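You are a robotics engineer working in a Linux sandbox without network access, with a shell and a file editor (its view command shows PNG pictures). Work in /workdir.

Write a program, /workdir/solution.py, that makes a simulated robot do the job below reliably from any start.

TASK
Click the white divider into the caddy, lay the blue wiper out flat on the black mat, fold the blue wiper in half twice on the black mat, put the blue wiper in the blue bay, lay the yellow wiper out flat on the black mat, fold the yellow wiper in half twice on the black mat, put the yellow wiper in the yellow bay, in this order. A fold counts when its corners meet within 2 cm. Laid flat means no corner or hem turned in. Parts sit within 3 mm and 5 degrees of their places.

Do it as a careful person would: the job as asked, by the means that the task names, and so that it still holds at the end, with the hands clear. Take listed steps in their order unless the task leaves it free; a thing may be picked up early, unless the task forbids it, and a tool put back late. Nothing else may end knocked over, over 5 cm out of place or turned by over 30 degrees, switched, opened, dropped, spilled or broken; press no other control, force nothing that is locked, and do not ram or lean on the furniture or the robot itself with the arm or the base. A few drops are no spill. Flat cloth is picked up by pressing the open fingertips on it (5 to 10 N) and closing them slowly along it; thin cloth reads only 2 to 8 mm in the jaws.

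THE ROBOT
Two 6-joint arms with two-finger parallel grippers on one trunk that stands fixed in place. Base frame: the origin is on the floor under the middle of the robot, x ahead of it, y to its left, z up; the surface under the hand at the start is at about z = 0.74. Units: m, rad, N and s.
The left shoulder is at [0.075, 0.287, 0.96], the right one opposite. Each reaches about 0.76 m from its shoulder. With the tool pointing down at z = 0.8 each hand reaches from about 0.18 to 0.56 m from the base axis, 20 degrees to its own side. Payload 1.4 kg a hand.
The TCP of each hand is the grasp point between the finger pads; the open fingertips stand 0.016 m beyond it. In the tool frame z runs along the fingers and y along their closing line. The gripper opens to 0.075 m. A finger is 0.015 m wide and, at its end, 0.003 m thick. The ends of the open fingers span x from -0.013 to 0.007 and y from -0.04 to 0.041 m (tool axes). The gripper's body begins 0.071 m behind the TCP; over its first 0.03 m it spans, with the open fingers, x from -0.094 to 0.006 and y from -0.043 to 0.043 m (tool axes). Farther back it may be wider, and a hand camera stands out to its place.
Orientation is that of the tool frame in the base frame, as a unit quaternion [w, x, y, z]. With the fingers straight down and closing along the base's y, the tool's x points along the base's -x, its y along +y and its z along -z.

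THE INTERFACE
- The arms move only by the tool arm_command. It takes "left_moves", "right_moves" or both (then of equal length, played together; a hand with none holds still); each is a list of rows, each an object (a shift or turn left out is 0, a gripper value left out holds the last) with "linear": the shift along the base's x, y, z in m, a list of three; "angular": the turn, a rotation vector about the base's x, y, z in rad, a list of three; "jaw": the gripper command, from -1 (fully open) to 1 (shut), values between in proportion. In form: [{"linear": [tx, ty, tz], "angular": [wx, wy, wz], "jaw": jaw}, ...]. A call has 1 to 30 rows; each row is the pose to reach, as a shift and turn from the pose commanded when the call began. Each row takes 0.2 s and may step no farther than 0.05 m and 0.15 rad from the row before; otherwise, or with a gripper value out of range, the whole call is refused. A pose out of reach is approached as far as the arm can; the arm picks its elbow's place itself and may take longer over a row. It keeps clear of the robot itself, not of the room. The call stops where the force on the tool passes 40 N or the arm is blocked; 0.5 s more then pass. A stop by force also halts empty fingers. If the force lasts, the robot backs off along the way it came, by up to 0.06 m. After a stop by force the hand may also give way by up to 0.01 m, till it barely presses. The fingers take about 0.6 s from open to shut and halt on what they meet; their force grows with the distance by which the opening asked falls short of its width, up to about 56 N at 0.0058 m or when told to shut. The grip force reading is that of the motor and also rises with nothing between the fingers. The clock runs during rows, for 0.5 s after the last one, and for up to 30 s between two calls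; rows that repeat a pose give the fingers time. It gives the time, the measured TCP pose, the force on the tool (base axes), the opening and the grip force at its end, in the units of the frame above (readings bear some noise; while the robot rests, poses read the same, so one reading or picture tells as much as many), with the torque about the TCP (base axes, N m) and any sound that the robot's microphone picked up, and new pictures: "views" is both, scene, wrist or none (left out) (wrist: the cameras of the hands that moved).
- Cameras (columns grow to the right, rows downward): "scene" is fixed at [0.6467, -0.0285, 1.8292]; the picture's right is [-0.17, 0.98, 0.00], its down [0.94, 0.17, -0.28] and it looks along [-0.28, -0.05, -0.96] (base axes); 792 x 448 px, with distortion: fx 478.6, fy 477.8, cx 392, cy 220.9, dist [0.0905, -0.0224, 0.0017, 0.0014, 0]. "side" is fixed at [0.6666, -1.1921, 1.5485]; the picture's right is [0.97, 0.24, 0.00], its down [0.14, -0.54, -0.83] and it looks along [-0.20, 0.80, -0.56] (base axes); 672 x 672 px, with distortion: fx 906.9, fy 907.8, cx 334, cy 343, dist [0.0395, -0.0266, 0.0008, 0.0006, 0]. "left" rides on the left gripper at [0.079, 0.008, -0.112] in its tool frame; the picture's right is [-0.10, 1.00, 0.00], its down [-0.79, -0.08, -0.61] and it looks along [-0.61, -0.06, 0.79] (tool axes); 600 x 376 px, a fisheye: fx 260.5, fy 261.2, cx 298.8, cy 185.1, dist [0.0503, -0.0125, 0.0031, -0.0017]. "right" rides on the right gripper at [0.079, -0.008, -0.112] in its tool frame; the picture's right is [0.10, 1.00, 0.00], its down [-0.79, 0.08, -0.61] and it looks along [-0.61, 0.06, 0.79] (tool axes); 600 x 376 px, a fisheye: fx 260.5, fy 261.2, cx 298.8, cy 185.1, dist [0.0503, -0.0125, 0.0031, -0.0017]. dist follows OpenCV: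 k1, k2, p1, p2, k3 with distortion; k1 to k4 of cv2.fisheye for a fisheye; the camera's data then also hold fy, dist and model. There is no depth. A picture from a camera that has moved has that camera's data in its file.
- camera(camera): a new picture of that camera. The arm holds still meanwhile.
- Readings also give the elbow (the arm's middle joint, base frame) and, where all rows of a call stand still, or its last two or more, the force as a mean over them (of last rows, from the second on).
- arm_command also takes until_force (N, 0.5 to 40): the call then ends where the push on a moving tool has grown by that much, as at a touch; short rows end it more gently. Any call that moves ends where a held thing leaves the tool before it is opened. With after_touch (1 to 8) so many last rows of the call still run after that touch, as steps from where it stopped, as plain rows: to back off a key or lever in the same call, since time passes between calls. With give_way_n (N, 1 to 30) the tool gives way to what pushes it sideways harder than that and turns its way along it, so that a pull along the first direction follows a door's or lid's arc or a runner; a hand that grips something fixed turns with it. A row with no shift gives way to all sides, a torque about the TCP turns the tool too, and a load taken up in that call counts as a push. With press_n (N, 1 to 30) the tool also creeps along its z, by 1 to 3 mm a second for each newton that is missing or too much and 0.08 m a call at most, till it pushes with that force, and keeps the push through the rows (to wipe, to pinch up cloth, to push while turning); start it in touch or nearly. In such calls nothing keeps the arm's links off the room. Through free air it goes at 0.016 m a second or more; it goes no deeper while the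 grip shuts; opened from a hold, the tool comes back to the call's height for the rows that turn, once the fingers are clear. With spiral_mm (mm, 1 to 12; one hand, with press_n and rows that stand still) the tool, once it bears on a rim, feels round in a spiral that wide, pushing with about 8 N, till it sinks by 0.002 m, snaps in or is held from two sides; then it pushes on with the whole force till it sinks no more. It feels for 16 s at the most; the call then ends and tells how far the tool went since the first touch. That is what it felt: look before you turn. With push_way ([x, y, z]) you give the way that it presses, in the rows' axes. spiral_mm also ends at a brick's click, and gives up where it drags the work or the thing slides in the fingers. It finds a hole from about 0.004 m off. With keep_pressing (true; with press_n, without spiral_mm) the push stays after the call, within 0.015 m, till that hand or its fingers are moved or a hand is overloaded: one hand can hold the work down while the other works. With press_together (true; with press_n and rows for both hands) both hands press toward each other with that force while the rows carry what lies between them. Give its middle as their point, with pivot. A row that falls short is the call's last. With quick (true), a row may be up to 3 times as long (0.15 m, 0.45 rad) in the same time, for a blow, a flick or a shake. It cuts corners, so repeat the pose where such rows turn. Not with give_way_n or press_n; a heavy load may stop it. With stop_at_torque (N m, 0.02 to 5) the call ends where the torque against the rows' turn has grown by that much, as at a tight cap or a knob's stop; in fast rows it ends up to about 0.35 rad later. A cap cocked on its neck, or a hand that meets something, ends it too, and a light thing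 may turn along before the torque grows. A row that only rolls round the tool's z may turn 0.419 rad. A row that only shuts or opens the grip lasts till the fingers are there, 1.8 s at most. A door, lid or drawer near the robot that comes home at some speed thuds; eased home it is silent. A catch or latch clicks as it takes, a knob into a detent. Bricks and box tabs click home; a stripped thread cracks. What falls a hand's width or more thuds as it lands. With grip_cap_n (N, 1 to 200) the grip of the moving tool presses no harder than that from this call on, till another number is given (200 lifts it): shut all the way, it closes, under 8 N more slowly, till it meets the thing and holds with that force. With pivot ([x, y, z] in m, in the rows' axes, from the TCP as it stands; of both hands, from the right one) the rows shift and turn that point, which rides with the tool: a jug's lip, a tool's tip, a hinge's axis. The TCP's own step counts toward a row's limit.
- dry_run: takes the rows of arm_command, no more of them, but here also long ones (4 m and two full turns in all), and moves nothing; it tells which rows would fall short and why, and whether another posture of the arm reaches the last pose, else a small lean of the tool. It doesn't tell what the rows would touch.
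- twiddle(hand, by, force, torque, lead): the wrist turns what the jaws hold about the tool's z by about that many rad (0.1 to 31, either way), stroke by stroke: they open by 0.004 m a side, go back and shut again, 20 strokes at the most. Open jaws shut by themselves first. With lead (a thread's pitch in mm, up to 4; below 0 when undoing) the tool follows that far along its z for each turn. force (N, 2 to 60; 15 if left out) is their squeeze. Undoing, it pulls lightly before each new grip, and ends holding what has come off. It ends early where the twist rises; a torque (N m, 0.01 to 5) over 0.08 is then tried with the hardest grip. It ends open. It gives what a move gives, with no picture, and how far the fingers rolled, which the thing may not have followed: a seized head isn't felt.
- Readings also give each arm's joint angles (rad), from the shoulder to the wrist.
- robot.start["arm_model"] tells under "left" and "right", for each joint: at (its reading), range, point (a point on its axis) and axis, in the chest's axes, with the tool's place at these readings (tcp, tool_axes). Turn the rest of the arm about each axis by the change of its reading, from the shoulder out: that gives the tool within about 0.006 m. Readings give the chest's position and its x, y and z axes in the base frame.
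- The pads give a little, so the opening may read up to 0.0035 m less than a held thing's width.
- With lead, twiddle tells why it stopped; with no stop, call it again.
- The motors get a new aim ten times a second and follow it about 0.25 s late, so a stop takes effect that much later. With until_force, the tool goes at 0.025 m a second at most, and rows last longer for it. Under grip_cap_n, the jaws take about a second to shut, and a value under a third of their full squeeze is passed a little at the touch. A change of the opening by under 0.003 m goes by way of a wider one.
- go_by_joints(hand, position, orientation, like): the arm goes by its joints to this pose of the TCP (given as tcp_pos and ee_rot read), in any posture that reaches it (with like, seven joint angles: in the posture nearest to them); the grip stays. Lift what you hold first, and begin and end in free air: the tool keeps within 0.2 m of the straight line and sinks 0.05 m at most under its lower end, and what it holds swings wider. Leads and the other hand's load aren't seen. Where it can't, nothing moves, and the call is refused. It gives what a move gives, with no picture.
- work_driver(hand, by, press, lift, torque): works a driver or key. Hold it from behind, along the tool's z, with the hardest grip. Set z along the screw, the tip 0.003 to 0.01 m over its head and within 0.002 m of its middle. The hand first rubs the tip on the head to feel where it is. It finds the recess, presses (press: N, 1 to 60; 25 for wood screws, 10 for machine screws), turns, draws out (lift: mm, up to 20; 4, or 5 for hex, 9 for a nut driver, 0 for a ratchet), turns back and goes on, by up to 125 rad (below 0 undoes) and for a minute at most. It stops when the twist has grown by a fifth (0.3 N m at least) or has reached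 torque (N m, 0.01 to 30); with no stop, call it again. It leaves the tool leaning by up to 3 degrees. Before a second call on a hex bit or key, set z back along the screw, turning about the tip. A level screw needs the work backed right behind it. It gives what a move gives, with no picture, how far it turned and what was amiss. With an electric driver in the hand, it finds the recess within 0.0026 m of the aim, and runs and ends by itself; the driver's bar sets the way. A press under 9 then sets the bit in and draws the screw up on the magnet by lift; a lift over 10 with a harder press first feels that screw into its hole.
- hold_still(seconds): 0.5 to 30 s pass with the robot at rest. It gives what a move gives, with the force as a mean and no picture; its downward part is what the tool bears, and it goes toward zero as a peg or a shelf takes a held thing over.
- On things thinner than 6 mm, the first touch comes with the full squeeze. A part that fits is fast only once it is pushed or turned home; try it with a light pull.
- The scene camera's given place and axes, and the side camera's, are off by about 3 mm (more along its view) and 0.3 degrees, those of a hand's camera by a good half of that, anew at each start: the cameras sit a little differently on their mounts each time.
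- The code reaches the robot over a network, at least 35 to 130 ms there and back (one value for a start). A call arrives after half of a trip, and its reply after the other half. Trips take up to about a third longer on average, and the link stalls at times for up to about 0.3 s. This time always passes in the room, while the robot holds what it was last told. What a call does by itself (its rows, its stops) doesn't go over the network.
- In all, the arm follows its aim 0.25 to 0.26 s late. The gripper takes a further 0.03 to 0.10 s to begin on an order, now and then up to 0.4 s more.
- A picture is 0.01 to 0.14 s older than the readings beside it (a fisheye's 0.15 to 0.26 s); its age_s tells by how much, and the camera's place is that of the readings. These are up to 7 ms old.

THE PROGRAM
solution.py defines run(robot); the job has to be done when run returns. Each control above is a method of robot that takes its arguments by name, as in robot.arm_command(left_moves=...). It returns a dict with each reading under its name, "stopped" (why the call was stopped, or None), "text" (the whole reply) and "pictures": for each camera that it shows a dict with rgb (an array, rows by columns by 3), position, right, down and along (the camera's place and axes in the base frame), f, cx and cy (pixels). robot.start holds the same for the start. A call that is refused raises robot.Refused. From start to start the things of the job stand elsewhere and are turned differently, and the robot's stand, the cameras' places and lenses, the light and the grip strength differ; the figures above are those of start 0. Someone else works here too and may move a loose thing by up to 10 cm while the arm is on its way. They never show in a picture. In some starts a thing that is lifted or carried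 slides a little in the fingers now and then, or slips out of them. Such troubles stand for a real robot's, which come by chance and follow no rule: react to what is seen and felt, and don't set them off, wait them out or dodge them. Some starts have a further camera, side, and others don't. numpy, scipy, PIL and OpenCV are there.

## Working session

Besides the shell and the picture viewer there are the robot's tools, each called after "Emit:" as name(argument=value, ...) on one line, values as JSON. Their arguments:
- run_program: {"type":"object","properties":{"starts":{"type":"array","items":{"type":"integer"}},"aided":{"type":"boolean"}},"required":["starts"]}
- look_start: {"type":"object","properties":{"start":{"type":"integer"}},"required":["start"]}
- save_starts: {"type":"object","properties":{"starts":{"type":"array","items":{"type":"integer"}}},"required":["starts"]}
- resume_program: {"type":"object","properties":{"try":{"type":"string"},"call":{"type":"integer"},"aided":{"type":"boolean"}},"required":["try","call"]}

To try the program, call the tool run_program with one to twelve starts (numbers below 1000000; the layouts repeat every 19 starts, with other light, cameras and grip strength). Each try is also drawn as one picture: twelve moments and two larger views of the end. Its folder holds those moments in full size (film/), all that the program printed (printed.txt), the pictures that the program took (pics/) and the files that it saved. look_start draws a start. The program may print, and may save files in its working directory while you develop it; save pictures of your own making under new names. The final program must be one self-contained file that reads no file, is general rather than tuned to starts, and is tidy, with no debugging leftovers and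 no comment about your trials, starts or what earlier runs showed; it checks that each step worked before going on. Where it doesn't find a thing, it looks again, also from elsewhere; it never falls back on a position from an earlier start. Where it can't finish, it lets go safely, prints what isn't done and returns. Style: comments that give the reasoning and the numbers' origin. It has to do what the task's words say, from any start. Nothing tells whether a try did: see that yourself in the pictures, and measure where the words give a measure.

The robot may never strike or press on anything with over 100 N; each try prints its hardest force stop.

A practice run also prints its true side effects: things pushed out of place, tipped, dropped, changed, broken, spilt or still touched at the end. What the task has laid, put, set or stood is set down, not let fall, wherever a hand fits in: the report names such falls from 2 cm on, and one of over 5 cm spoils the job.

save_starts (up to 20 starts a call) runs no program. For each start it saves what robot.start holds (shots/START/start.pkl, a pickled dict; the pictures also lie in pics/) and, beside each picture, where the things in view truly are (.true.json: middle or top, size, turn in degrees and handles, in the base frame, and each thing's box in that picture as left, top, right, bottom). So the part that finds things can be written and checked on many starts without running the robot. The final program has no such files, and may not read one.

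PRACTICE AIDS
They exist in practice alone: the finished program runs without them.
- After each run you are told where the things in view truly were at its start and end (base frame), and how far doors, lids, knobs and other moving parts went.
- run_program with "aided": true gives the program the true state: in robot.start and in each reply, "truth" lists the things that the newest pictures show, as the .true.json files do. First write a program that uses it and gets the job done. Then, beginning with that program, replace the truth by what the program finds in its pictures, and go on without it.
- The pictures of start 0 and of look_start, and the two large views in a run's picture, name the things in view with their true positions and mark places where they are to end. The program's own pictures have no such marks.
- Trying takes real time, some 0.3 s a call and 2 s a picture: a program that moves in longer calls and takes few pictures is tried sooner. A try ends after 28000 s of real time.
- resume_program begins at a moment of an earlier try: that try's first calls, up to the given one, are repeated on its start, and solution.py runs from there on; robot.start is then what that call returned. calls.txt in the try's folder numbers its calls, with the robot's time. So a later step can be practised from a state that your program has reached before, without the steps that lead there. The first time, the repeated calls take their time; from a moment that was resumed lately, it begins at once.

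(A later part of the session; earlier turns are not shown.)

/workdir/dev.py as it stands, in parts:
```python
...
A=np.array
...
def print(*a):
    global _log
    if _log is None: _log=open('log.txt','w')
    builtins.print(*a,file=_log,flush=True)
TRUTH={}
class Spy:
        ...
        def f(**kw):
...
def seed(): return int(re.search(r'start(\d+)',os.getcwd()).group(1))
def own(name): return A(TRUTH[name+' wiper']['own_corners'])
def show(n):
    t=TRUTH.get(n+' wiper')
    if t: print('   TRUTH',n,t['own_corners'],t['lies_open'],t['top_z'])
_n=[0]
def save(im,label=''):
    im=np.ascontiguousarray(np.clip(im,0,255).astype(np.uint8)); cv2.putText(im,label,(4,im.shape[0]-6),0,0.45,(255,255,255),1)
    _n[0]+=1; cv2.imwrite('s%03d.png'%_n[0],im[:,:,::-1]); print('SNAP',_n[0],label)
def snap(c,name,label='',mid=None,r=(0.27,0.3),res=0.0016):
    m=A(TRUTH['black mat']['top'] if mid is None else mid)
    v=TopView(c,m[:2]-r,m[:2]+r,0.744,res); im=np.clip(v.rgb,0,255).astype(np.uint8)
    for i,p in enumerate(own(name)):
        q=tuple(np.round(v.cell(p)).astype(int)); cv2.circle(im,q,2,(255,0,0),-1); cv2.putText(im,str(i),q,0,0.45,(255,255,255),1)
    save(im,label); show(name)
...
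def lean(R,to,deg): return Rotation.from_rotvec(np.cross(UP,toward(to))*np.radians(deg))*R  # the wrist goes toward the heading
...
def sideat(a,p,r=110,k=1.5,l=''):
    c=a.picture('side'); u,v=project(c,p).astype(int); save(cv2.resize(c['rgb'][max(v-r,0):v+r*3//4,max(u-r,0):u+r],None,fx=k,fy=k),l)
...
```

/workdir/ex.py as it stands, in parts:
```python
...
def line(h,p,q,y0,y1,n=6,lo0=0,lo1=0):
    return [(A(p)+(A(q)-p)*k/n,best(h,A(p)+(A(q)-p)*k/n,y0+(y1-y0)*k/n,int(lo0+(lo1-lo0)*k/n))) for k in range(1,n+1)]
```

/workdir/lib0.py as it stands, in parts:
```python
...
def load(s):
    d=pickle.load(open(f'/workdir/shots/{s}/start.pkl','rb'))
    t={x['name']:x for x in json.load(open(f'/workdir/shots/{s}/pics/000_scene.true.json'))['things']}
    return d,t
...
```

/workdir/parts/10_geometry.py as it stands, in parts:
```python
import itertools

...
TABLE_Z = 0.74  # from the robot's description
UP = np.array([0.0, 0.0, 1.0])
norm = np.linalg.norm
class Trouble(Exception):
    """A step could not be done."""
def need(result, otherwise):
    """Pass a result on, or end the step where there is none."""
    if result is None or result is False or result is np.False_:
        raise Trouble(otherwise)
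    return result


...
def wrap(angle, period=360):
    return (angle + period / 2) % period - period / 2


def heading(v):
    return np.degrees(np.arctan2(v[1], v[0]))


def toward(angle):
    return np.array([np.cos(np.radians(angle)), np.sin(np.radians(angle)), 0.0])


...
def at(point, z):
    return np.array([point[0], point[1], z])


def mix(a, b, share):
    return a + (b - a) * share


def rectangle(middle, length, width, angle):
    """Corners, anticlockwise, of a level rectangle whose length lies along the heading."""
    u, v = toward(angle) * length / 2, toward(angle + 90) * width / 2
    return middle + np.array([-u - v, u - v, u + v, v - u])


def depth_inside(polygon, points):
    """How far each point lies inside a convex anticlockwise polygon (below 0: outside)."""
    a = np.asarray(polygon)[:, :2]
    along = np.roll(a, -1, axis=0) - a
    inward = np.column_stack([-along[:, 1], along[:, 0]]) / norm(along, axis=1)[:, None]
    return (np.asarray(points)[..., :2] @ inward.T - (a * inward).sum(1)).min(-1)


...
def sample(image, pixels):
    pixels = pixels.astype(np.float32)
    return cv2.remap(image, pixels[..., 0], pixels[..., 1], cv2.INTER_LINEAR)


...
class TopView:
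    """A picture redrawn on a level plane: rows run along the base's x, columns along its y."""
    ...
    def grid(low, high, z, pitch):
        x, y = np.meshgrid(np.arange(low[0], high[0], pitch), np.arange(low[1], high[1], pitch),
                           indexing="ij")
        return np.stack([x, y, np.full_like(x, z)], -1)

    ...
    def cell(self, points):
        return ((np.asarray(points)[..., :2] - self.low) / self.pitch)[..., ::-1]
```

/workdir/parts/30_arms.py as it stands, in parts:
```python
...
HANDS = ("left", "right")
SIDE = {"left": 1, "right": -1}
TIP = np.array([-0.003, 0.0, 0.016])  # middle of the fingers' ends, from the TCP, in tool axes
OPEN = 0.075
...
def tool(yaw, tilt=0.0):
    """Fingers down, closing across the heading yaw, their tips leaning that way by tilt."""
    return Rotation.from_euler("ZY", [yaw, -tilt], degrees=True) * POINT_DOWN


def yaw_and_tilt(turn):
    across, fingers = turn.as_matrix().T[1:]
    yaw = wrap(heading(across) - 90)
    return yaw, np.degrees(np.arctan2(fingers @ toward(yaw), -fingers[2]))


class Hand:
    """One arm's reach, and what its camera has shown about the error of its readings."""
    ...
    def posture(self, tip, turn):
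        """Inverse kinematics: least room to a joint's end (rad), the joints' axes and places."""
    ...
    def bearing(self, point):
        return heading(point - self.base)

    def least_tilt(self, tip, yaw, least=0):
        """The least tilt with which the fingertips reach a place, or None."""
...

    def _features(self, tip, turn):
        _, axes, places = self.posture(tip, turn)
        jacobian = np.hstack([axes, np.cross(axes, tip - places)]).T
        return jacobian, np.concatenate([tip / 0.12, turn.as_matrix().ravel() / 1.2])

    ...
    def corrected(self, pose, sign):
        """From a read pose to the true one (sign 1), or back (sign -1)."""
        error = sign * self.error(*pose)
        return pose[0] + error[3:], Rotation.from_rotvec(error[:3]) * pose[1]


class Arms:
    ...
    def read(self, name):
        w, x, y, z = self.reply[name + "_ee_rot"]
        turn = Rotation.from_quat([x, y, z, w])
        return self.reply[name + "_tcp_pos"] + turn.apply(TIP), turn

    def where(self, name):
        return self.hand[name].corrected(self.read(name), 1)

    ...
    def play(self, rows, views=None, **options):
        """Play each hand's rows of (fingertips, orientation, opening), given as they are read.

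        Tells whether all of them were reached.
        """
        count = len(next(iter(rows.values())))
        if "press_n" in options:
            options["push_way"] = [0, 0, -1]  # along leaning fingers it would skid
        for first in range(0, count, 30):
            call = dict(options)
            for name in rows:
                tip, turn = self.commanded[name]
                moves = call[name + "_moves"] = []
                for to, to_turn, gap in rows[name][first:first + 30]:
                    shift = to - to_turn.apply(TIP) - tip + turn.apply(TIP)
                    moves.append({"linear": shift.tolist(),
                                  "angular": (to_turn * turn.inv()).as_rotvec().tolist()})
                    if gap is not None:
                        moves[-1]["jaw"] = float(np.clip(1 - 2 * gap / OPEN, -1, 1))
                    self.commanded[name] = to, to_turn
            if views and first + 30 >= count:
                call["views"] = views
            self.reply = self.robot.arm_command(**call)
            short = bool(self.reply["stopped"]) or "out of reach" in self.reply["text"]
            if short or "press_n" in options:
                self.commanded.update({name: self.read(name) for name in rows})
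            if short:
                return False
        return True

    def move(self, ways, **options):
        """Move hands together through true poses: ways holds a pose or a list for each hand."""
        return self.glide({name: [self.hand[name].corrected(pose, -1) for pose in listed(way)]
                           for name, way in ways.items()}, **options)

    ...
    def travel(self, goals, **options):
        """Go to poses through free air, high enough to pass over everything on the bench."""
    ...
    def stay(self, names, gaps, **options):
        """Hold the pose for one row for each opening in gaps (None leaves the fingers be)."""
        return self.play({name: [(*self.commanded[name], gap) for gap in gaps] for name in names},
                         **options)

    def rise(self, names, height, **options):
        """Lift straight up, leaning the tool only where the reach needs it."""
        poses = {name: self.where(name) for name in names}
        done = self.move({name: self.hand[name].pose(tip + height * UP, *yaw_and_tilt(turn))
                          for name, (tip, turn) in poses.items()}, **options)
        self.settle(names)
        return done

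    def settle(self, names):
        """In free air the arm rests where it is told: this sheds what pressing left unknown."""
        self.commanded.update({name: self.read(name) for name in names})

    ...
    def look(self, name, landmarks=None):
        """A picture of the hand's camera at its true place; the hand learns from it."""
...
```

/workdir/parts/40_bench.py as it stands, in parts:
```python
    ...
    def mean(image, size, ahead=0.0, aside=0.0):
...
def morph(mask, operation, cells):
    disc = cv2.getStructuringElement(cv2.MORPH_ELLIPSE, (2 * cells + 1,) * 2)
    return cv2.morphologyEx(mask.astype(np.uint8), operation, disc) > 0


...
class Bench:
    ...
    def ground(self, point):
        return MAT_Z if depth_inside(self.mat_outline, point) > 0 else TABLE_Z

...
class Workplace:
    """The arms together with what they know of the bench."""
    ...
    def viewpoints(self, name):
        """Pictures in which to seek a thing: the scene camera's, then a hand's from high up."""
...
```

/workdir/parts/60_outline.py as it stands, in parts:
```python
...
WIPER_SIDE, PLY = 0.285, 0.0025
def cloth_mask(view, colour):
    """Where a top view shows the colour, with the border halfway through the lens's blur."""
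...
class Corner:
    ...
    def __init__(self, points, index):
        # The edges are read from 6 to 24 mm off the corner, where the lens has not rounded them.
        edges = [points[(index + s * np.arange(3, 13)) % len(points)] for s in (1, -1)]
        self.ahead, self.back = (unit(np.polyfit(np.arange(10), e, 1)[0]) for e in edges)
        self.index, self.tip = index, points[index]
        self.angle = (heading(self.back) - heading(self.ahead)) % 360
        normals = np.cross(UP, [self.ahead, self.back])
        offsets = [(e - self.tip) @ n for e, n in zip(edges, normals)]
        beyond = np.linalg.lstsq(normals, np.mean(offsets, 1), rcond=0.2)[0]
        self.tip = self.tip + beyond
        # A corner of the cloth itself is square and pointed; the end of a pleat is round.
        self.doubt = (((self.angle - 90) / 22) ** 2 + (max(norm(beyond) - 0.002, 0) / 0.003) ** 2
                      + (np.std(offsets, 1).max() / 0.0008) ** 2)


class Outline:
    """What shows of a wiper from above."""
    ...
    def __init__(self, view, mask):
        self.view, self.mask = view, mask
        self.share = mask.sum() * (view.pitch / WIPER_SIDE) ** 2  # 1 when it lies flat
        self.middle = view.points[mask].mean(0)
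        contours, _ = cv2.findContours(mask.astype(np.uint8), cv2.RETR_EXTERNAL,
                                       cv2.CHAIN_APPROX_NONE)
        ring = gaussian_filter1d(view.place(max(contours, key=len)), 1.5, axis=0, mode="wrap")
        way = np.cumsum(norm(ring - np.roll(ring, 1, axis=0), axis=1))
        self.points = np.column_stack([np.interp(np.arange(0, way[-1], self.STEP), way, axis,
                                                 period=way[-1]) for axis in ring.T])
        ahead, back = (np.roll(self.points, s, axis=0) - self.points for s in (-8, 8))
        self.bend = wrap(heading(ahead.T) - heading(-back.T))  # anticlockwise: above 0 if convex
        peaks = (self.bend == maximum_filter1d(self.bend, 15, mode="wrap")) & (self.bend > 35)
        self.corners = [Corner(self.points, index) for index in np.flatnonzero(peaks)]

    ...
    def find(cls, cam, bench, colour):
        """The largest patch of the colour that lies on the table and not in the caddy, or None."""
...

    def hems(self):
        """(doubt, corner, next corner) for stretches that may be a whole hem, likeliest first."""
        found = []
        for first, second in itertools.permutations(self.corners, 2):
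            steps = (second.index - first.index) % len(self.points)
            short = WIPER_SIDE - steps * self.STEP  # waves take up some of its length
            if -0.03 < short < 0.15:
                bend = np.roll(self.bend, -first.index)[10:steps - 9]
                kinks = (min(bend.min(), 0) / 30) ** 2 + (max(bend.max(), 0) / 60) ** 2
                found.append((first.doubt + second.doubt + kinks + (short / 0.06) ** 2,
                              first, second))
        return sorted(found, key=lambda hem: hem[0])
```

View /workdir/tmp/a.png

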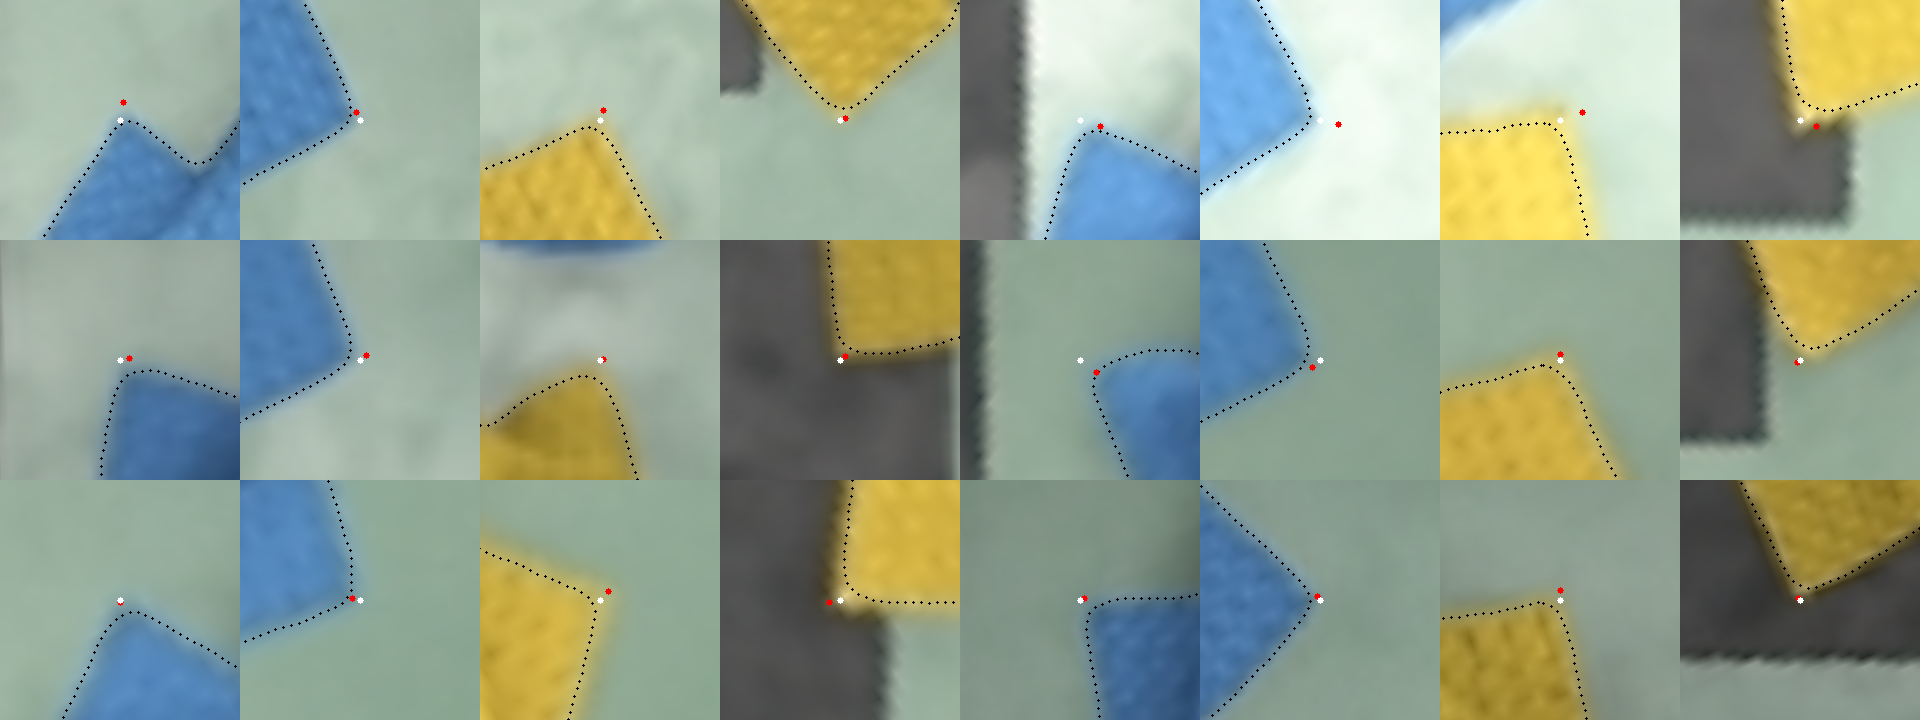

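```bash
cd /workdir && grep -h ">>" runs/0*/log.txt | sed 's/[0-9.]\+/N/g' | sort | uniq -c | sort -rn | cut -c1-220 | head -20; grep -h -B1 -A2 "left the" runs/0*/log.txt | cut -c1-200 | head -24; cat > t8.py <<'E'
from dev import *
from builtins import print
st=pickle.load(open('shots/0/start.pkl','rb')); H={n:Hand(n,st) for n in HANDS}
def need_lean(h,p,yaw):
    for l in range(0,80,2):
        R=lean(tool(yaw),h.bearing(p)+180,l)
        if h.posture(p,R)[0]>0.13: return l
    return -1
for z in(0.745,0.9,1.0,1.04):
    print('z',z)
    for y in(0.0,0.06,0.12): print('  y',y,[need_lean(H['left'],A([x,y,z]),-90) for x in np.arange(0.2,0.66,0.05)])
E
python3 t8.py
```

```text
     32       >> left hand out of reach, approached as far as the arm can: row N (row N: the arm would meet the robot's body; short by N m and N rad)
     32       >> left hand out of reach, approached as far as the arm can: row N (row N: the arm would meet the other arm; short by N m and N rad)
     26       >> stopped in row N (right hand): the held thing left the tool; the commanded pose is now the measured one
     18       >> stopped in row N (left hand): the force on the tool changed by as much as was asked; the commanded pose now lies on the row's line, as far along as the tool got
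     12       >> stops so far: N
     12       >> stopped in row N (right hand): it sank and bears again, or is held from two sides; the commanded pose is now the measured one
     12       >> left hand out of reach, approached as far as the arm can: row N (row N: the arm can't take that pose from this posture; short by N m and N rad)
     12       >> left hand out of reach, approached as far as the arm can: row N (row N: joint N at its end (N is at the shoulder); short by N m and N rad)
      9       >> heard: snap
      8       >> the right tool went since the first touch: [-N, -N, -N]
      8       >> stopped in row N (left hand): the held thing left the tool; the commanded pose is now the measured one
      8       >> right hand out of reach, approached as far as the arm can: row N (row N: the arm would meet the other arm; short by N m and N rad)
      7       >> right hand out of reach, approached as far as the arm can: row N (row N: the arm would meet the robot's body; short by N m and N rad)
      6       >> the left forearm leant on something, up to N N
      5       >> right hand out of reach, approached as far as the arm can: row N (row N: the arm can't take that pose from this posture; short by N m and N rad)
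      4       >> stopped in row N (right hand): the force on the tool changed by as much as was asked; the commanded pose now lies on the row's line, as far along as the tool got
      4       >> right hand out of reach, approached as far as the arm can: row N (row N: joint N at its end (N is at the shoulder); short by N m and N rad)
      2       >> the right tool went since the first touch: [-N, N, -N]
      2       >> stopped in row N (right hand): the force on the tool passed its limit at N N (the readings are from after the stop); the commanded pose is now the measured one
      1       >> the right tool went since the first touch: [N, N, -N]
#11 rise t111(+1.2) | l [0.3237, -0.0064, 0.7922] F[-0.1, -0.4, 0.6] gap 2.1 g55 | r [0.3409, -0.2453, 0.7895] F[-1.2, 0.0, 0.0] gap 0.3 g41
      >> stopped in row 2 (right hand): the held thing left the tool; the commanded pose is now the measured one
#12  t114(+3.2) | l [0.4194, 0.0125, 1.0095] F[-4.5, 2.9, -3.1] gap 2.1 g55 | r [0.4148, -0.2516, 0.9948] F[-1.6, 0.7, -0.7] gap 0.3 g40
      >> right hand out of reach, approached as far as the arm can: row 13 (row 13: joint 4 at its end (1 is at the shoulder); short by 0.01 m and 0.052 rad)
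--
#5 d_fold2/rise t180(+1.2) | r [0.4166, -0.1237, 0.7754] F[-0.8, -0.3, 0.9] gap 7.6 g2
      >> stopped in row 3 (right hand): the held thing left the tool; the commanded pose is now the measured one
#6 d_fold2/d_laydown t184(+3.4) | r [0.4222, -0.0444, 0.8976] F[-3.15, -2.23, -0.71] gap 7.6 g1
SNAP 2 
--
#17  t204(+1.3) | r [0.4149, -0.1875, 0.7738] F[0.1, 0.6, 1.0] gap 7.9 g3
      >> stopped in row 4 (right hand): the held thing left the tool; the commanded pose is now the measured one
#18 d_laydown t208(+3.8) | r [0.4194, -0.0556, 0.9002] F[-3.06, -1.88, -0.32] gap 7.9 g4
SNAP 9 
--
#11 d_fold2b/stay t200(+1.1) | l [0.4506, 0.0048, 0.7585] F[-1.8, 1.0, 0.4] gap 7.3 g0 | r [0.4399, -0.1339, 0.7594] F[-0.6, -1.3, 2.3] gap 7.5 g2
      >> stopped in row 1 (right hand): the held thing left the tool; the commanded pose is now the measured one
SNAP 3 shut
TEST shut 0.0073 0.0075 0.1 1.7 [0.744 0.744 0.751 0.746] [-17.  21.  20. -20.]
--
#4 stay t199(+2.2) | l [0.4369, -0.0133, 0.7601] F[-1.55, 5.0, 16.23] gap 4.0 g3 | r [0.4353, -0.1361, 0.7592] F[-1.4, -4.53, 16.58] gap 4.0 g3
      >> stopped in row 2 (left hand): the held thing left the tool; the commanded pose is now the measured one
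SNAP 1 
TEST 0.05 16 0.014 2 2.2s 0.004 0.004 3.0 2.9 [-15.  21.  35. -15.]
z 0.745
  y 0.0 [0, 0, 0, 0, 0, 0, 8, 18, 28, 38]
  y 0.06 [0, 0, 0, 0, 0, 0, 0, 10, 20, 30]
  y 0.12 [0, 0, 0, 0, 0, 0, 0, 4, 14, 26]
z 0.9
  y 0.0 [0, 0, 0, 0, 2, 8, 16, 26, 34, 44]
  y 0.06 [0, 0, 0, 0, 0, 2, 10, 18, 28, 38]
  y 0.12 [0, 0, 0, 0, 0, 0, 4, 12, 22, 32]
z 1.0
  y 0.0 [8, 8, 10, 12, 16, 20, 28, 36, 44, 52]
  y 0.06 [4, 6, 8, 10, 12, 16, 20, 28, 38, 46]
  y 0.12 [4, 4, 6, 6, 10, 12, 16, 24, 32, 42]
z 1.04
  y 0.0 [14, 16, 16, 18, 22, 26, 32, 40, 48, 56]
  y 0.06 [14, 14, 14, 16, 18, 22, 26, 34, 42, 50]
  y 0.12 [16, 14, 14, 14, 16, 18, 22, 30, 38, 46]
```

```bash
cd /workdir && python3 - <<'E'
p='parts/30_arms.py'; s=open(p).read()
a=s.index('        count = len(next(iter(rows.values())))'); b=s.index('    def move(self')
s=s[:a]+'''        first, count = 0, len(next(iter(rows.values())))
        if "press_n" in options:
            options["push_way"] = [0, 0, -1]  # along leaning fingers it would skid
        while first < count:
            call = dict(options)
            for name in rows:
                tip, turn = self.commanded[name]
                moves = call[name + "_moves"] = []
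                for to, to_turn, gap in rows[name][first:first + 30]:
                    shift = to - to_turn.apply(TIP) - tip + turn.apply(TIP)
                    moves.append({"linear": shift.tolist(),
                                  "angular": (to_turn * turn.inv()).as_rotvec().tolist()})
                    if gap is not None:
                        moves[-1]["jaw"] = float(np.clip(1 - 2 * gap / OPEN, -1, 1))
                    self.commanded[name] = to, to_turn
            if views and first + 30 >= count:
                call["views"] = views
            self.reply = self.robot.arm_command(**call)
            text = self.reply["text"]
            short = bool(self.reply["stopped"]) or "out of reach" in text
            if short or "press_n" in options:
                self.settle(rows)
            # Cloth that only settles in the jaws stops a call too; the caller checks its grip.
            stirred = re.search(r"stopped in row (\\d+).*left the tool", text)
            if short and not stirred:
                return False
            first += int(stirred[1]) if stirred else 30
        return True

'''+s[b:]
s=s.replace('''    def _features(self''','''    def leaning(self, tip, turn):
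        """The pose with its fingertips leant outward just as far as the reach needs."""
        axis = toward(self.bearing(tip) - 90)
        for angle in np.radians(np.arange(0, 62, 2)):
            pose = tip, Rotation.from_rotvec(angle * axis) * turn
            if self.posture(*self.corrected(pose, -1))[0] > 0.13:
                break
        return pose

    def _features(self''')
open(p,'w').write(s)
E
sed -i 's/^import itertools/import itertools\nimport re/' parts/10_geometry.py
cat > parts/70_handling.py <<'E'
# ----------------------------------------------------------------------------------------------
# Handling cloth with the fingertips.
# ----------------------------------------------------------------------------------------------

PINCH = 0.04  # the least opening that gathers a ridge tall enough to hold
MARGIN = 0.014  # nearer to a hem, a closing finger slides off it
HOVER = 0.07  # from here a hand's camera sees both the cloth and enough landmarks


class Handling:
    """The moves from which a wiper's steps are made."""

    def __init__(self, work, colour):
        self.work, self.arms, self.bench, self.colour = work, work.arms, work.bench, colour
        self.hand = work.arms.hand
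        self.outline = None

    def see(self):
        for cam in self.work.viewpoints("left"):
            self.outline = Outline.find(cam, self.bench, self.colour)
            if self.outline:
                return self.outline
        raise Trouble("it is nowhere to be seen")

    def on_mat(self, wish, length, width):
        """The place nearest to wish where a piece of this size lies well inside the mat."""
        places = TopView.grid(wish - 0.25, wish + 0.25, MAT_Z, 0.005).reshape(-1, 3)
        corners = places[:, None] + rectangle(np.zeros(3), length, width, 0)
        lack = np.maximum(0.02 - depth_inside(self.bench.mat_outline, corners).min(1), 0)
        return places[np.argmin(norm(places - wish, axis=1) + 5 * lack)]

    def surface(self, point):
        return at(point, self.bench.ground(point) + PLY / 2)

    def still_there(self, cam, point):
        """Whether a hand's camera shows the cloth round a point as the outline has it."""
        view = TopView(cam, point - 0.04, point + 0.04, self.outline.view.z, 0.001)
        expected = sample(self.outline.mask.astype(np.float32), self.outline.view.cell(view.points))
        wrong = (cloth_mask(view, self.colour) != (expected > 0.5)) & view.seen
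        print("TEST still", morph(wrong, cv2.MORPH_OPEN, 3).sum() / view.seen.sum())
        return morph(wrong, cv2.MORPH_OPEN, 3).sum() <= 0.2 * view.seen.sum()

    def touch(self, poses, gap, force):
        """Set the open fingertips on the cloth and press."""
        arms = self.arms
        over = {name: self.hand[name].leaning(tip + HOVER * UP, turn)
                for name, (tip, turn) in poses.items()}
        need(arms.travel(over, gap=gap, views="wrist"), "a hand could not get there")
        for name, (tip, _) in poses.items():
            need(self.still_there(arms.look(name), tip), "it has been moved")
        need(arms.move({name: [(tip + height * UP, turn) for height in (0.015, 0.002)]
                        for name, (tip, turn) in poses.items()}, speed=0.06), "a hand was blocked")
        arms.stay(poses, [None] * 4, press_n=force)

    def pinch(self, poses):
        self.touch(poses, PINCH, 7)
        self.arms.stay(poses, [PINCH * 2 / 3, PINCH / 3, 0, 0], press_n=7)
        self.check_grip(poses)

    def check_grip(self, names):
        """Shut on a ridge of cloth the jaws read 2 mm, and under 0.5 mm on nothing."""
        need(all(self.arms.gap(name) > 0.001 for name in names), "it is not in the fingers")

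    def carry(self, ways, **options):
        need(self.arms.move(ways, **options), "a hand could not go on")
        self.check_grip(ways)

    def let_go(self, names, ahead=np.zeros(3)):
        """Open while pressing, which smooths the ridge; the finger behind stays where it is."""
        arms = self.arms
        arms.play({name: [(arms.commanded[name][0] + ahead * gap / 2, arms.commanded[name][1], gap)
                          for gap in (0, 0, 0, 0.012, 0.025, 0.037, 0.05)] for name in names},
                  press_n=3)
        arms.rise(names, HOVER)

    def put_down(self):
        """Lower whatever a hand still holds to the bench, and free the hands."""
        arms = self.arms
        poses = {name: arms.where(name) for name in HANDS}
        busy = [name for name in HANDS if norm(poses[name][0] - PARKED[name][0]) > 0.05]
        holding = [name for name in busy if arms.gap(name) < 0.02
                   and poses[name][0][2] > TABLE_Z + 0.03]
        if holding:
            shift = self.bench.mat[0] - 0.07 - np.mean([poses[name][0][0] for name in holding])
            arms.move({name: self.hand[name].leaning(at(poses[name][0] + [shift, 0, 0], MAT_Z + 0.015),
                                                     tool(yaw_and_tilt(poses[name][1])[0], 15))
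                       for name in holding}, speed=0.1)
        if busy:
            arms.stay(busy, [0.02, 0.05, 0.05])
            arms.rise(busy, HOVER)

    def slide(self, paths, turn=0.0, gap=0.01):
        """Press lightly and push the cloth along: it clings to the pads more than to the mat."""
        ways = {}
        for name, path in paths.items():
            yaws = self.hand[name].bearing(np.mean(path, 0)) + np.linspace(-turn, turn, len(path)) / 2
            ways[name] = [self.hand[name].pose(self.surface(place), yaw, 10)
                          for place, yaw in zip(path, yaws)]
        self.touch({name: way[0] for name, way in ways.items()}, gap, 3)
        sunk = {name: (self.arms.where(name)[0] - way[0][0]) * UP for name, way in ways.items()}
        self.arms.move({name: [(tip + sunk[name], turn) for tip, turn in way[1:]]
                        for name, way in ways.items()}, speed=0.05, press_n=3, rest=1)
        self.arms.rise(paths, HOVER)


E
cat > parts/75_flat.py <<'E'
class LayFlat(Handling):
    """Hang the wiper from the two ends of a hem, draw it out over the mat, and smooth it."""

    def __init__(self, work, colour):
        super().__init__(work, colour)
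        # Between the hands, and so far out that they can face each other clear of the trunk.
        self.place = self.on_mat(np.array([0.45, 0.0, MAT_Z]), WIPER_SIDE, WIPER_SIDE)

    def grips(self, first, second):
        """Poses in which the hands, facing each other, pinch the ends of a hem; or None."""
        ends = sorted([(first.tip, first.inward - 45), (second.tip, second.inward + 45)],
                      key=lambda end: -end[0][1])
        spots = [self.surface(self.outline.spot(*end)) for end in ends]
        # The grippers' bodies stand out by 94 mm toward each other, unless they lean.
        least = np.interp(norm(spots[0] - spots[1]), [0.1, 0.25], [28, 12])
        poses = {}
        for name, spot, (_, yaw) in zip(HANDS, spots, ends):
            tilt = self.hand[name].least_tilt(spot, yaw, least)
            if tilt is None or spot[0] < 0.31 or abs(wrap(yaw + 90 * SIDE[name])) > 75:
                return None
            poses[name] = spot, tool(yaw, tilt)
        return poses if spots[0][1] - spots[1][1] > 0.1 else None

    def hang(self, poses):
        way = toward(0 if sum(tip[0] for tip, _ in poses.values()) / 2 > self.outline.middle[0]
                     else 180)
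        drop = WIPER_SIDE - MARGIN - PINCH  # what hangs below the fingertips
        end = self.place + way * (drop - WIPER_SIDE / 2)

        def path(*stations):
            return {name: [self.hand[name].leaning(
                end + toward(90 * SIDE[name]) * (WIPER_SIDE / 2 - 0.018) - way * back + UP * height,
                tool(-90 * SIDE[name], 10)) for back, height in stations] for name in HANDS}

        self.pinch(poses)
        self.carry({name: (tip + 0.05 * UP, turn) for name, (tip, turn) in poses.items()}, speed=0.1)
        above = (end - self.outline.middle) @ way
        self.carry(path((above, 0.15), (above, drop + 0.04), (drop + 0.04, drop + 0.03)), speed=0.1,
                   rest=4)
        DEBUG("hung", self)
        self.carry(path((drop - 0.01, drop - 0.01), (0.03, 0.02), (0, 0.005)), speed=0.08)
        self.let_go(HANDS, way)

    def tow(self, first, second):
        """Tow it by one corner, so that the hem trails across the mat between the hands."""
        options = []
        for (corner, other), side, name in itertools.product(((first, second), (second, first)),
                                                             (1, -1), HANDS):
            hand, pull = self.hand[name], heading(corner.tip - self.outline.middle)
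            turn = wrap(90 * side - heading(corner.tip - other.tip))
            goal = self.place - [0.03, 0, 0] + 0.11 * toward(pull + turn)
            via = goal - 0.13 * toward(pull + turn)
            course = heading(mix(via, goal, 0.5) - corner.tip)
            for skew in range(-180, 180, 15):
                yaw = wrap(corner.inward + skew)
                places = [self.surface(self.outline.spot(corner.tip, yaw)), via, goal]
                stations = list(zip(places, (yaw, yaw + 0.7 * turn, yaw + turn)))
                cost = (abs(wrap(course - pull)) + abs(wrap(pull + turn - course))
                        + abs(wrap(skew - SKEW(corner is first), 180)) + abs(wrap(yaw - hand.bearing(via))) / 4)
                options.append((cost, name, stations))
        for _, name, stations in sorted(options, key=lambda option: option[0]):
            if all(self.hand[name].least_tilt(*station) is not None for station in stations):
                break
        else:
            raise Trouble("no corner is within reach")
        hand = self.hand[name]
        self.pinch({name: hand.pose(*stations[0])})
        self.carry({name: [hand.pose(place + 0.025 * UP, yaw) for place, yaw in stations]
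                    + [hand.pose(stations[-1][0] + PLY * UP, stations[-1][1])]}, speed=0.1)
        self.let_go([name])


E
python3 - <<'E'
p='/workdir/parts/60_outline.py'; s=open(p).read()
s=s.replace('''        normals = np.cross(UP''','''        self.inward = heading(self.ahead) + self.angle / 2
        normals = np.cross(UP''')
s=s.replace('''    def hems(self):''','''    def spot(self, near, yaw, gap=0.04, margin=0.014):
        """The place nearest to a point where both open fingertips stand well on the cloth."""
        places = TopView.grid(near - 0.08, near + 0.08, self.view.z, 0.002)
        room = np.min([sample(self.depth, self.view.cell(places + toward(yaw + side) * gap / 2))
                       for side in (90, -90)], 0)
        cost = norm(places - near, axis=-1) + 10 * np.maximum(margin - room, 0)
        return places[np.unravel_index(cost.argmin(), cost.shape)]

    def hems(self):''')
s=s.replace('''        contours, _ = cv2''','''        self.depth = cv2.distanceTransform(mask.astype(np.uint8), cv2.DIST_L2, 5) * view.pitch
        contours, _ = cv2''')
open(p,'w').write(s)
E
cat >> dev.py <<'E'
def DEBUG(what,s,*a):
    if what in HOOK: HOOK[what](s,*a)
HOOK={}
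_see=Handling.see
def see(s):
    o=_see(s); v=o.view; im=np.clip(v.rgb,0,255).astype(np.uint8); I=lambda p:tuple(np.round(v.cell(p)).astype(int))
    if s.colour+' wiper' in TRUTH:
        e=s.bench.mat-TRUTH['black mat']['top']
        for i,p in enumerate(own(s.colour)+e): cv2.circle(im,I(p),3,(255,0,0),-1); cv2.putText(im,str(i),I(p),0,0.7,(255,255,255),2)
    H=o.hems()
    if H: cv2.line(im,I(H[0][1].tip),I(H[0][2].tip),(0,255,0),1)
    x,y=I(s.bench.mat+[0,0.15*(o.middle[1]>s.bench.mat[1]+0.2),0]); t=TRUTH.get(s.colour+' wiper',{})
    save(cv2.resize(im[max(y-260,0):y+260,x-230:x+290],(300,300),interpolation=cv2.INTER_AREA),'%.2f/%s d%.1f'%(o.share,t.get('lies_open'),H[0][0] if H else 99)); show(s.colour)
    return o
Handling.see=see
SKEW=lambda first: 90 if seed()%4<2 else (45 if first else -45)
E
cat > solution.py <<'E'
import sys; sys.path.insert(0,'/workdir')
from dev import *
HOOK['hung']=lambda s: sideat(s.arms,s.arms.where('left')[0]-[0,0.12,0.1],130,1.2)
@guard
def run(robot):
    w=Workplace(robot); f=LayFlat(w,'yellow' if seed()%2 else 'blue')
    for k in range(4):
        try:
            o=f.see()
            if o.share>0.6: break
            d,p,q=o.hems()[0]; g=f.grips(p,q)
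            if g: f.hang(g)
            else: f.tow(p,q)
        except Trouble as t: print('TEST trouble',t); f.put_down()
E
python3 -c "import dev"
```

```text
(no output)
```

Emit:
run_program(starts=[19,20,21,22,23,24,25,26], aided=true)

```text
start 19: the program ran to its end; ended at 44 s after 12 calls; force stops 0; side effects: none; picture: runs/059_start19/film.png
truly, at the start (base frame, m): white divider middle [0.473, -0.329, 0.771], turned -3.0 degrees; blue wiper middle [0.311, 0.233, 0.759], its own corners [[0.251, 0.325, 0.741], [0.273, 0.221, 0.741], [0.31, 0.146, 0.741], [0.39, 0.306, 0.743]], 31% lying open; black mat top [0.47, -0.09, 0.743], turned -90.0 degrees; blue bay top [0.356, -0.46, 0.744], turned -90.0 degrees; yellow wiper middle [0.608, 0.206, 0.757], its own corners [[0.574, 0.253, 0.741], [0.655, 0.202, 0.741], [0.692, 0.13, 0.741], [0.486, 0.208, 0.741]], 33% lying open; yellow bay top [0.544, -0.46, 0.744], turned -90.0 degrees; wiper caddy middle [0.45, -0.46, 0.758], turned -90.0 degrees
truly, at the end (base frame, m): white divider middle [0.473, -0.329, 0.771], turned -3.0 degrees; blue wiper middle [0.311, 0.233, 0.759], its own corners [[0.251, 0.325, 0.741], [0.273, 0.221, 0.741], [0.31, 0.146, 0.741], [0.39, 0.306, 0.743]], 31% lying open; black mat top [0.47, -0.09, 0.743], turned -90.0 degrees; blue bay top [0.356, -0.46, 0.744], turned -90.0 degrees; yellow wiper middle [0.468, -0.028, 0.75], its own corners [[0.419, 0.064, 0.744], [0.509, 0.12, 0.77], [0.64, -0.028, 0.744], [0.433, -0.213, 0.744]], 67% lying open; yellow bay top [0.544, -0.46, 0.744], turned -90.0 degrees; wiper caddy middle [0.45, -0.46, 0.758], turned -90.0 degrees

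start 20: the program ran to its end; ended at 111 s after 31 calls; force stops 0; side effects: none; picture: runs/059_start20/film.png
truly, at the start (base frame, m): white divider middle [0.438, -0.227, 0.771], turned 1.0 degrees; blue wiper middle [0.395, 0.321, 0.76], its own corners [[0.341, 0.409, 0.741], [0.361, 0.308, 0.741], [0.394, 0.225, 0.741], [0.461, 0.392, 0.743]], 31% lying open; black mat top [0.52, 0.01, 0.743], turned -90.0 degrees; blue bay top [0.406, -0.36, 0.744], turned -90.0 degrees; yellow wiper middle [0.654, 0.312, 0.756], its own corners [[0.636, 0.361, 0.741], [0.703, 0.306, 0.741], [0.707, 0.198, 0.75], [0.52, 0.35, 0.741]], 36% lying open; yellow bay top [0.594, -0.36, 0.744], turned -90.0 degrees; wiper caddy middle [0.5, -0.36, 0.758], turned -90.0 degrees
truly, at the end (base frame, m): white divider middle [0.438, -0.227, 0.771], turned 1.0 degrees; blue wiper middle [0.447, 0.011, 0.756], its own corners [[0.403, 0.087, 0.763], [0.417, 0.115, 0.744], [0.447, -0.055, 0.744], [0.587, 0.003, 0.747]], 37% lying open; black mat top [0.52, 0.01, 0.743], turned -90.0 degrees; blue bay top [0.406, -0.36, 0.744], turned -90.0 degrees; yellow wiper middle [0.654, 0.312, 0.756], its own corners [[0.636, 0.361, 0.741], [0.703, 0.306, 0.741], [0.707, 0.198, 0.75], [0.52, 0.35, 0.741]], 36% lying open; yellow bay top [0.594, -0.36, 0.744], turned -90.0 degrees

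start 21: the program ran to its end; ended at 97 s after 26 calls; force stops 0; side effects: none; picture: runs/059_start21/film.png
truly, at the start (base frame, m): white divider middle [0.424, -0.333, 0.771], turned 2.0 degrees; blue wiper middle [0.321, 0.248, 0.762], its own corners [[0.276, 0.338, 0.741], [0.282, 0.236, 0.741], [0.331, 0.142, 0.741], [0.39, 0.315, 0.743]], 30% lying open; black mat top [0.47, -0.09, 0.743], turned -90.0 degrees; blue bay top [0.356, -0.46, 0.744], turned -90.0 degrees; yellow wiper middle [0.576, 0.195, 0.758], its own corners [[0.566, 0.26, 0.741], [0.625, 0.181, 0.741], [0.621, 0.081, 0.744], [0.458, 0.233, 0.741]], 33% lying open; yellow bay top [0.544, -0.46, 0.744], turned -90.0 degrees; wiper caddy middle [0.45, -0.46, 0.758], turned -90.0 degrees
truly, at the end (base frame, m): white divider middle [0.424, -0.333, 0.771], turned 2.0 degrees; blue wiper middle [0.321, 0.248, 0.762], its own corners [[0.276, 0.338, 0.741], [0.282, 0.236, 0.741], [0.326, 0.144, 0.741], [0.39, 0.315, 0.743]], 30% lying open; black mat top [0.47, -0.09, 0.743], turned -90.0 degrees; blue bay top [0.356, -0.46, 0.744], turned -90.0 degrees; yellow wiper middle [0.457, 0.079, 0.758], its own corners [[0.553, 0.172, 0.746], [0.539, 0.015, 0.744], [0.421, 0.051, 0.744], [0.327, 0.101, 0.744]], 33% lying open; yellow bay top [0.544, -0.46, 0.744], turned -90.0 degrees; folded blue t-shirt middle [0.452, 0.801, 0.769], turned -89.0 degrees

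start 22: the program ran to its end; ended at 82 s after 22 calls; force stops 0; side effects: none; picture: runs/059_start22/film.png
truly, at the start (base frame, m): white divider middle [0.37, -0.37, 0.771], turned 0.0 degrees; blue wiper middle [0.247, 0.204, 0.76], its own corners [[0.194, 0.272, 0.741], [0.202, 0.175, 0.741], [0.285, 0.087, 0.741], [0.32, 0.271, 0.743]], 30% lying open; black mat top [0.42, -0.14, 0.743], turned -90.0 degrees; blue bay top [0.306, -0.51, 0.744], turned -90.0 degrees; yellow wiper middle [0.544, 0.17, 0.757], its own corners [[0.505, 0.233, 0.741], [0.6, 0.185, 0.741], [0.614, 0.068, 0.748], [0.411, 0.177, 0.741]], 36% lying open; yellow bay top [0.494, -0.51, 0.744], turned -90.0 degrees; wiper caddy middle [0.4, -0.51, 0.758], turned -90.0 degrees
truly, at the end (base frame, m): white divider middle [0.37, -0.37, 0.771], turned 0.0 degrees; blue wiper middle [0.454, -0.115, 0.747], its own corners [[0.3, 0.002, 0.744], [0.32, -0.216, 0.744], [0.568, -0.199, 0.744], [0.581, 0.03, 0.744]], 78% lying open; black mat top [0.42, -0.14, 0.743], turned -90.0 degrees; blue bay top [0.306, -0.51, 0.744], turned -90.0 degrees; yellow wiper middle [0.544, 0.169, 0.757], its own corners [[0.505, 0.233, 0.741], [0.6, 0.185, 0.741], [0.614, 0.068, 0.748], [0.41, 0.171, 0.741]], 36% lying open; yellow bay top [0.494, -0.51, 0.744], turned -90.0 degrees; wiper caddy middle [0.4, -0.51, 0.758], turned -90.0 degrees; folded blue t-shirt middle [0.402, 0.751, 0.769], turned -89.0 degrees; folded blue t-shirt middle [0.41, 0.742, 0.749], turned -91.0 degrees

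start 23: the program ran to its end; ended at 118 s after 35 calls; force stops 0; side effects: none; picture: runs/059_start23/film.png
truly, at the start (base frame, m): white divider middle [0.428, -0.382, 0.771], turned -3.0 degrees; blue wiper middle [0.319, 0.212, 0.76], its own corners [[0.259, 0.302, 0.741], [0.279, 0.21, 0.741], [0.308, 0.121, 0.741], [0.396, 0.278, 0.743]], 29% lying open; black mat top [0.47, -0.14, 0.743], turned -90.0 degrees; blue bay top [0.356, -0.51, 0.744], turned -90.0 degrees; yellow wiper middle [0.588, 0.162, 0.758], its own corners [[0.612, 0.222, 0.743], [0.636, 0.136, 0.741], [0.6, 0.046, 0.745], [0.488, 0.24, 0.741]], 32% lying open; yellow bay top [0.544, -0.51, 0.744], turned -90.0 degrees; wiper caddy middle [0.45, -0.51, 0.758], turned -90.0 degrees
truly, at the end (base frame, m): white divider middle [0.428, -0.382, 0.771], turned -3.0 degrees; blue wiper middle [0.319, 0.212, 0.76], its own corners [[0.259, 0.302, 0.741], [0.279, 0.21, 0.741], [0.308, 0.122, 0.741], [0.397, 0.278, 0.743]], 29% lying open; black mat top [0.47, -0.14, 0.743], turned -90.0 degrees; blue bay top [0.356, -0.51, 0.744], turned -90.0 degrees; yellow wiper middle [0.412, -0.123, 0.755], its own corners [[0.53, -0.075, 0.746], [0.456, -0.244, 0.744], [0.382, -0.049, 0.788], [0.342, -0.031, 0.744]], 36% lying open; yellow bay top [0.544, -0.51, 0.744], turned -90.0 degrees; wiper caddy middle [0.45, -0.51, 0.758], turned -90.0 degrees

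start 24: the program ran to its end; ended at 97 s after 31 calls; force stops 0; side effects: none; picture: runs/059_start24/film.png
truly, at the start (base frame, m): white divider middle [0.347, -0.28, 0.771], turned 1.0 degrees; blue wiper middle [0.259, 0.297, 0.759], its own corners [[0.196, 0.389, 0.741], [0.236, 0.291, 0.741], [0.297, 0.195, 0.741], [0.31, 0.388, 0.743]], 31% lying open; black mat top [0.42, -0.04, 0.743], turned -90.0 degrees; blue bay top [0.306, -0.41, 0.744], turned -90.0 degrees; yellow wiper middle [0.544, 0.201, 0.758], its own corners [[0.528, 0.255, 0.746], [0.593, 0.209, 0.741], [0.62, 0.108, 0.745], [0.427, 0.216, 0.741]], 33% lying open; yellow bay top [0.494, -0.41, 0.744], turned -90.0 degrees; wiper caddy middle [0.4, -0.41, 0.758], turned -90.0 degrees
truly, at the end (base frame, m): white divider middle [0.347, -0.28, 0.771], turned 1.0 degrees; blue wiper middle [0.443, -0.018, 0.755], its own corners [[0.448, 0.107, 0.745], [0.409, 0.057, 0.776], [0.423, -0.002, 0.753], [0.478, -0.121, 0.744]], 24% lying open; black mat top [0.42, -0.04, 0.743], turned -90.0 degrees; blue bay top [0.306, -0.41, 0.744], turned -90.0 degrees; yellow wiper middle [0.544, 0.201, 0.758], its own corners [[0.528, 0.255, 0.746], [0.593, 0.209, 0.741], [0.62, 0.108, 0.745], [0.426, 0.212, 0.741]], 32% lying open; yellow bay top [0.494, -0.41, 0.744], turned -90.0 degrees; wiper caddy middle [0.4, -0.41, 0.758], turned -90.0 degrees

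start 25: the program ran to its end; ended at 45 s after 12 calls; force stops 0; side effects: none; picture: runs/059_start25/film.png
truly, at the start (base frame, m): white divider middle [0.374, -0.18, 0.771], turned 0.0 degrees; blue wiper middle [0.258, 0.406, 0.758], its own corners [[0.194, 0.498, 0.741], [0.236, 0.398, 0.741], [0.264, 0.302, 0.741], [0.332, 0.482, 0.743]], 32% lying open; black mat top [0.42, 0.06, 0.743], turned -90.0 degrees; blue bay top [0.306, -0.31, 0.744], turned -90.0 degrees; yellow wiper middle [0.522, 0.423, 0.757], its own corners [[0.493, 0.494, 0.741], [0.582, 0.436, 0.741], [0.597, 0.344, 0.741], [0.404, 0.427, 0.741]], 34% lying open; yellow bay top [0.494, -0.31, 0.744], turned -90.0 degrees; wiper caddy middle [0.4, -0.31, 0.758], turned -90.0 degrees
truly, at the end (base frame, m): white divider middle [0.374, -0.18, 0.771], turned 0.0 degrees; blue wiper middle [0.258, 0.405, 0.758], its own corners [[0.194, 0.498, 0.741], [0.236, 0.398, 0.741], [0.264, 0.302, 0.741], [0.333, 0.481, 0.743]], 32% lying open; black mat top [0.42, 0.06, 0.743], turned -90.0 degrees; blue bay top [0.306, -0.31, 0.744], turned -90.0 degrees; yellow wiper middle [0.443, 0.074, 0.749], its own corners [[0.543, 0.226, 0.745], [0.535, 0.127, 0.744], [0.413, -0.115, 0.744], [0.281, 0.125, 0.746]], 67% lying open; yellow bay top [0.494, -0.31, 0.744], turned -90.0 degrees; wiper caddy middle [0.4, -0.31, 0.758], turned -90.0 degrees

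start 26: the program ran to its end; ended at 42 s after 18 calls; force stops 0; side effects: none; picture: runs/059_start26/film.png
truly, at the start (base frame, m): white divider middle [0.396, -0.275, 0.771], turned 0.0 degrees; blue wiper middle [0.325, 0.29, 0.763], its own corners [[0.246, 0.356, 0.741], [0.298, 0.286, 0.741], [0.316, 0.213, 0.741], [0.419, 0.348, 0.744]], 26% lying open; black mat top [0.47, -0.04, 0.743], turned -90.0 degrees; blue bay top [0.356, -0.41, 0.744], turned -90.0 degrees; yellow wiper middle [0.635, 0.287, 0.757], its own corners [[0.626, 0.358, 0.741], [0.681, 0.268, 0.741], [0.664, 0.173, 0.745], [0.512, 0.341, 0.741]], 35% lying open; yellow bay top [0.544, -0.41, 0.744], turned -90.0 degrees; wiper caddy middle [0.45, -0.41, 0.758], turned -90.0 degrees
truly, at the end (base frame, m): white divider middle [0.396, -0.275, 0.771], turned 0.0 degrees; blue wiper middle [0.325, 0.29, 0.763], its own corners [[0.246, 0.356, 0.741], [0.298, 0.286, 0.741], [0.316, 0.213, 0.741], [0.419, 0.348, 0.744]], 26% lying open; black mat top [0.47, -0.04, 0.743], turned -90.0 degrees; blue bay top [0.356, -0.41, 0.744], turned -90.0 degrees; yellow wiper middle [0.635, 0.287, 0.757], its own corners [[0.626, 0.358, 0.741], [0.681, 0.268, 0.741], [0.664, 0.173, 0.745], [0.512, 0.341, 0.741]], 35% lying open; yellow bay top [0.544, -0.41, 0.744], turned -90.0 degrees; wiper caddy middle [0.45, -0.41, 0.758], turned -90.0 degrees
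```

```bash
cd /workdir && ./lg 059 240 '>>|Trouble|Error|TEST|line ' 70
```

```text
15:34:13
TEST still 0.0
      >> left hand out of reach, approached as far as the arm can: row 17 (row 17: the arm would meet the robot's body; short by 0.042 m and 0.07 rad)
TEST still 0.01988862370723946
      >> left hand out of reach, approached as far as the arm can: row 15 (row 15: the arm would meet the robot's body; short by 0.004 m and 0.017 rad)
      >> left hand out of reach, approached as far as the arm can: row 2 (row 2: the arm would meet the robot's body; short by 0.011 m and 0.105 rad)
TEST trouble a hand could not get there
TEST still 0.010461245839277223
      >> left hand out of reach, approached as far as the arm can: row 17 (row 17: the arm would meet the robot's body; short by 0.022 m and 0.035 rad)
TEST still 0.07314814814814814
TEST still 0.0
      >> left hand out of reach, approached as far as the arm can: row 16 (row 16: the arm would meet the robot's body; short by 0.022 m and 0.035 rad)
TEST still 0.02854938271604938
TEST still 0.2546736132393503
TEST trouble it has been moved
TEST still 0.25015432098765433
TEST trouble it has been moved
TEST still 0.06296778392450374
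      >> left hand out of reach, approached as far as the arm can: row 17 (row 17: the arm would meet the robot's body; short by 0.004 m and 0.017 rad)
TEST still 0.0
TEST still 0.15
      >> left hand out of reach, approached as far as the arm can: row 7 (row 7: the arm can't take that pose from this posture; short by 0.006 m and 0.0 rad)
TEST still 0.0
TEST still 0.0
      >> left hand out of reach, approached as far as the arm can: row 15 (row 15: the arm would meet the robot's body; short by 0.035 m and 0.052 rad)
TEST still 0.0
      >> left hand out of reach, approached as far as the arm can: row 2 (row 2: the arm would meet the robot's body; short by 0.015 m and 0.017 rad)
TEST still 0.009754610577655845
TEST still 0.010997643362136685
      >> left hand out of reach, approached as far as the arm can: row 15 (row 15: the arm would meet the robot's body; short by 0.015 m and 0.035 rad)
TEST still 0.016581842062058774
      >> left hand out of reach, approached as far as the arm can: row 3 (row 3: the arm would meet the robot's body; short by 0.012 m and 0.035 rad)
TEST still 0.058125
      >> left hand out of reach, approached as far as the arm can: row 2 (row 2: the arm would meet the robot's body; short by 0.016 m and 0.035 rad)
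TEST still 0.2116468378209142
TEST trouble it has been moved
TEST still 0.02095238095238095
      >> right hand out of reach, approached as far as the arm can: row 6 (row 6: the arm would meet the robot's body; short by 0.016 m and 0.035 rad)
TEST trouble a hand could not get there
      >> right hand out of reach, approached as far as the arm can: row 6 (row 6: the arm would meet the robot's body; short by 0.019 m and 0.035 rad)
TEST trouble a hand could not get there
      >> right hand out of reach, approached as far as the arm can: row 6 (row 6: the arm would meet the robot's body; short by 0.017 m and 0.035 rad)
TEST trouble a hand could not get there
      >> right hand out of reach, approached as far as the arm can: row 6 (row 6: the arm would meet the robot's body; short by 0.019 m and 0.035 rad)
TEST trouble a hand could not get there
12 44.1 s arm_command
31 110.6 s arm_command
26 97.0 s arm_command
22 81.7 s arm_command
35 117.7 s arm_command
31 97.2 s arm_command
12 45.0 s arm_command
18 41.9 s arm_command
```

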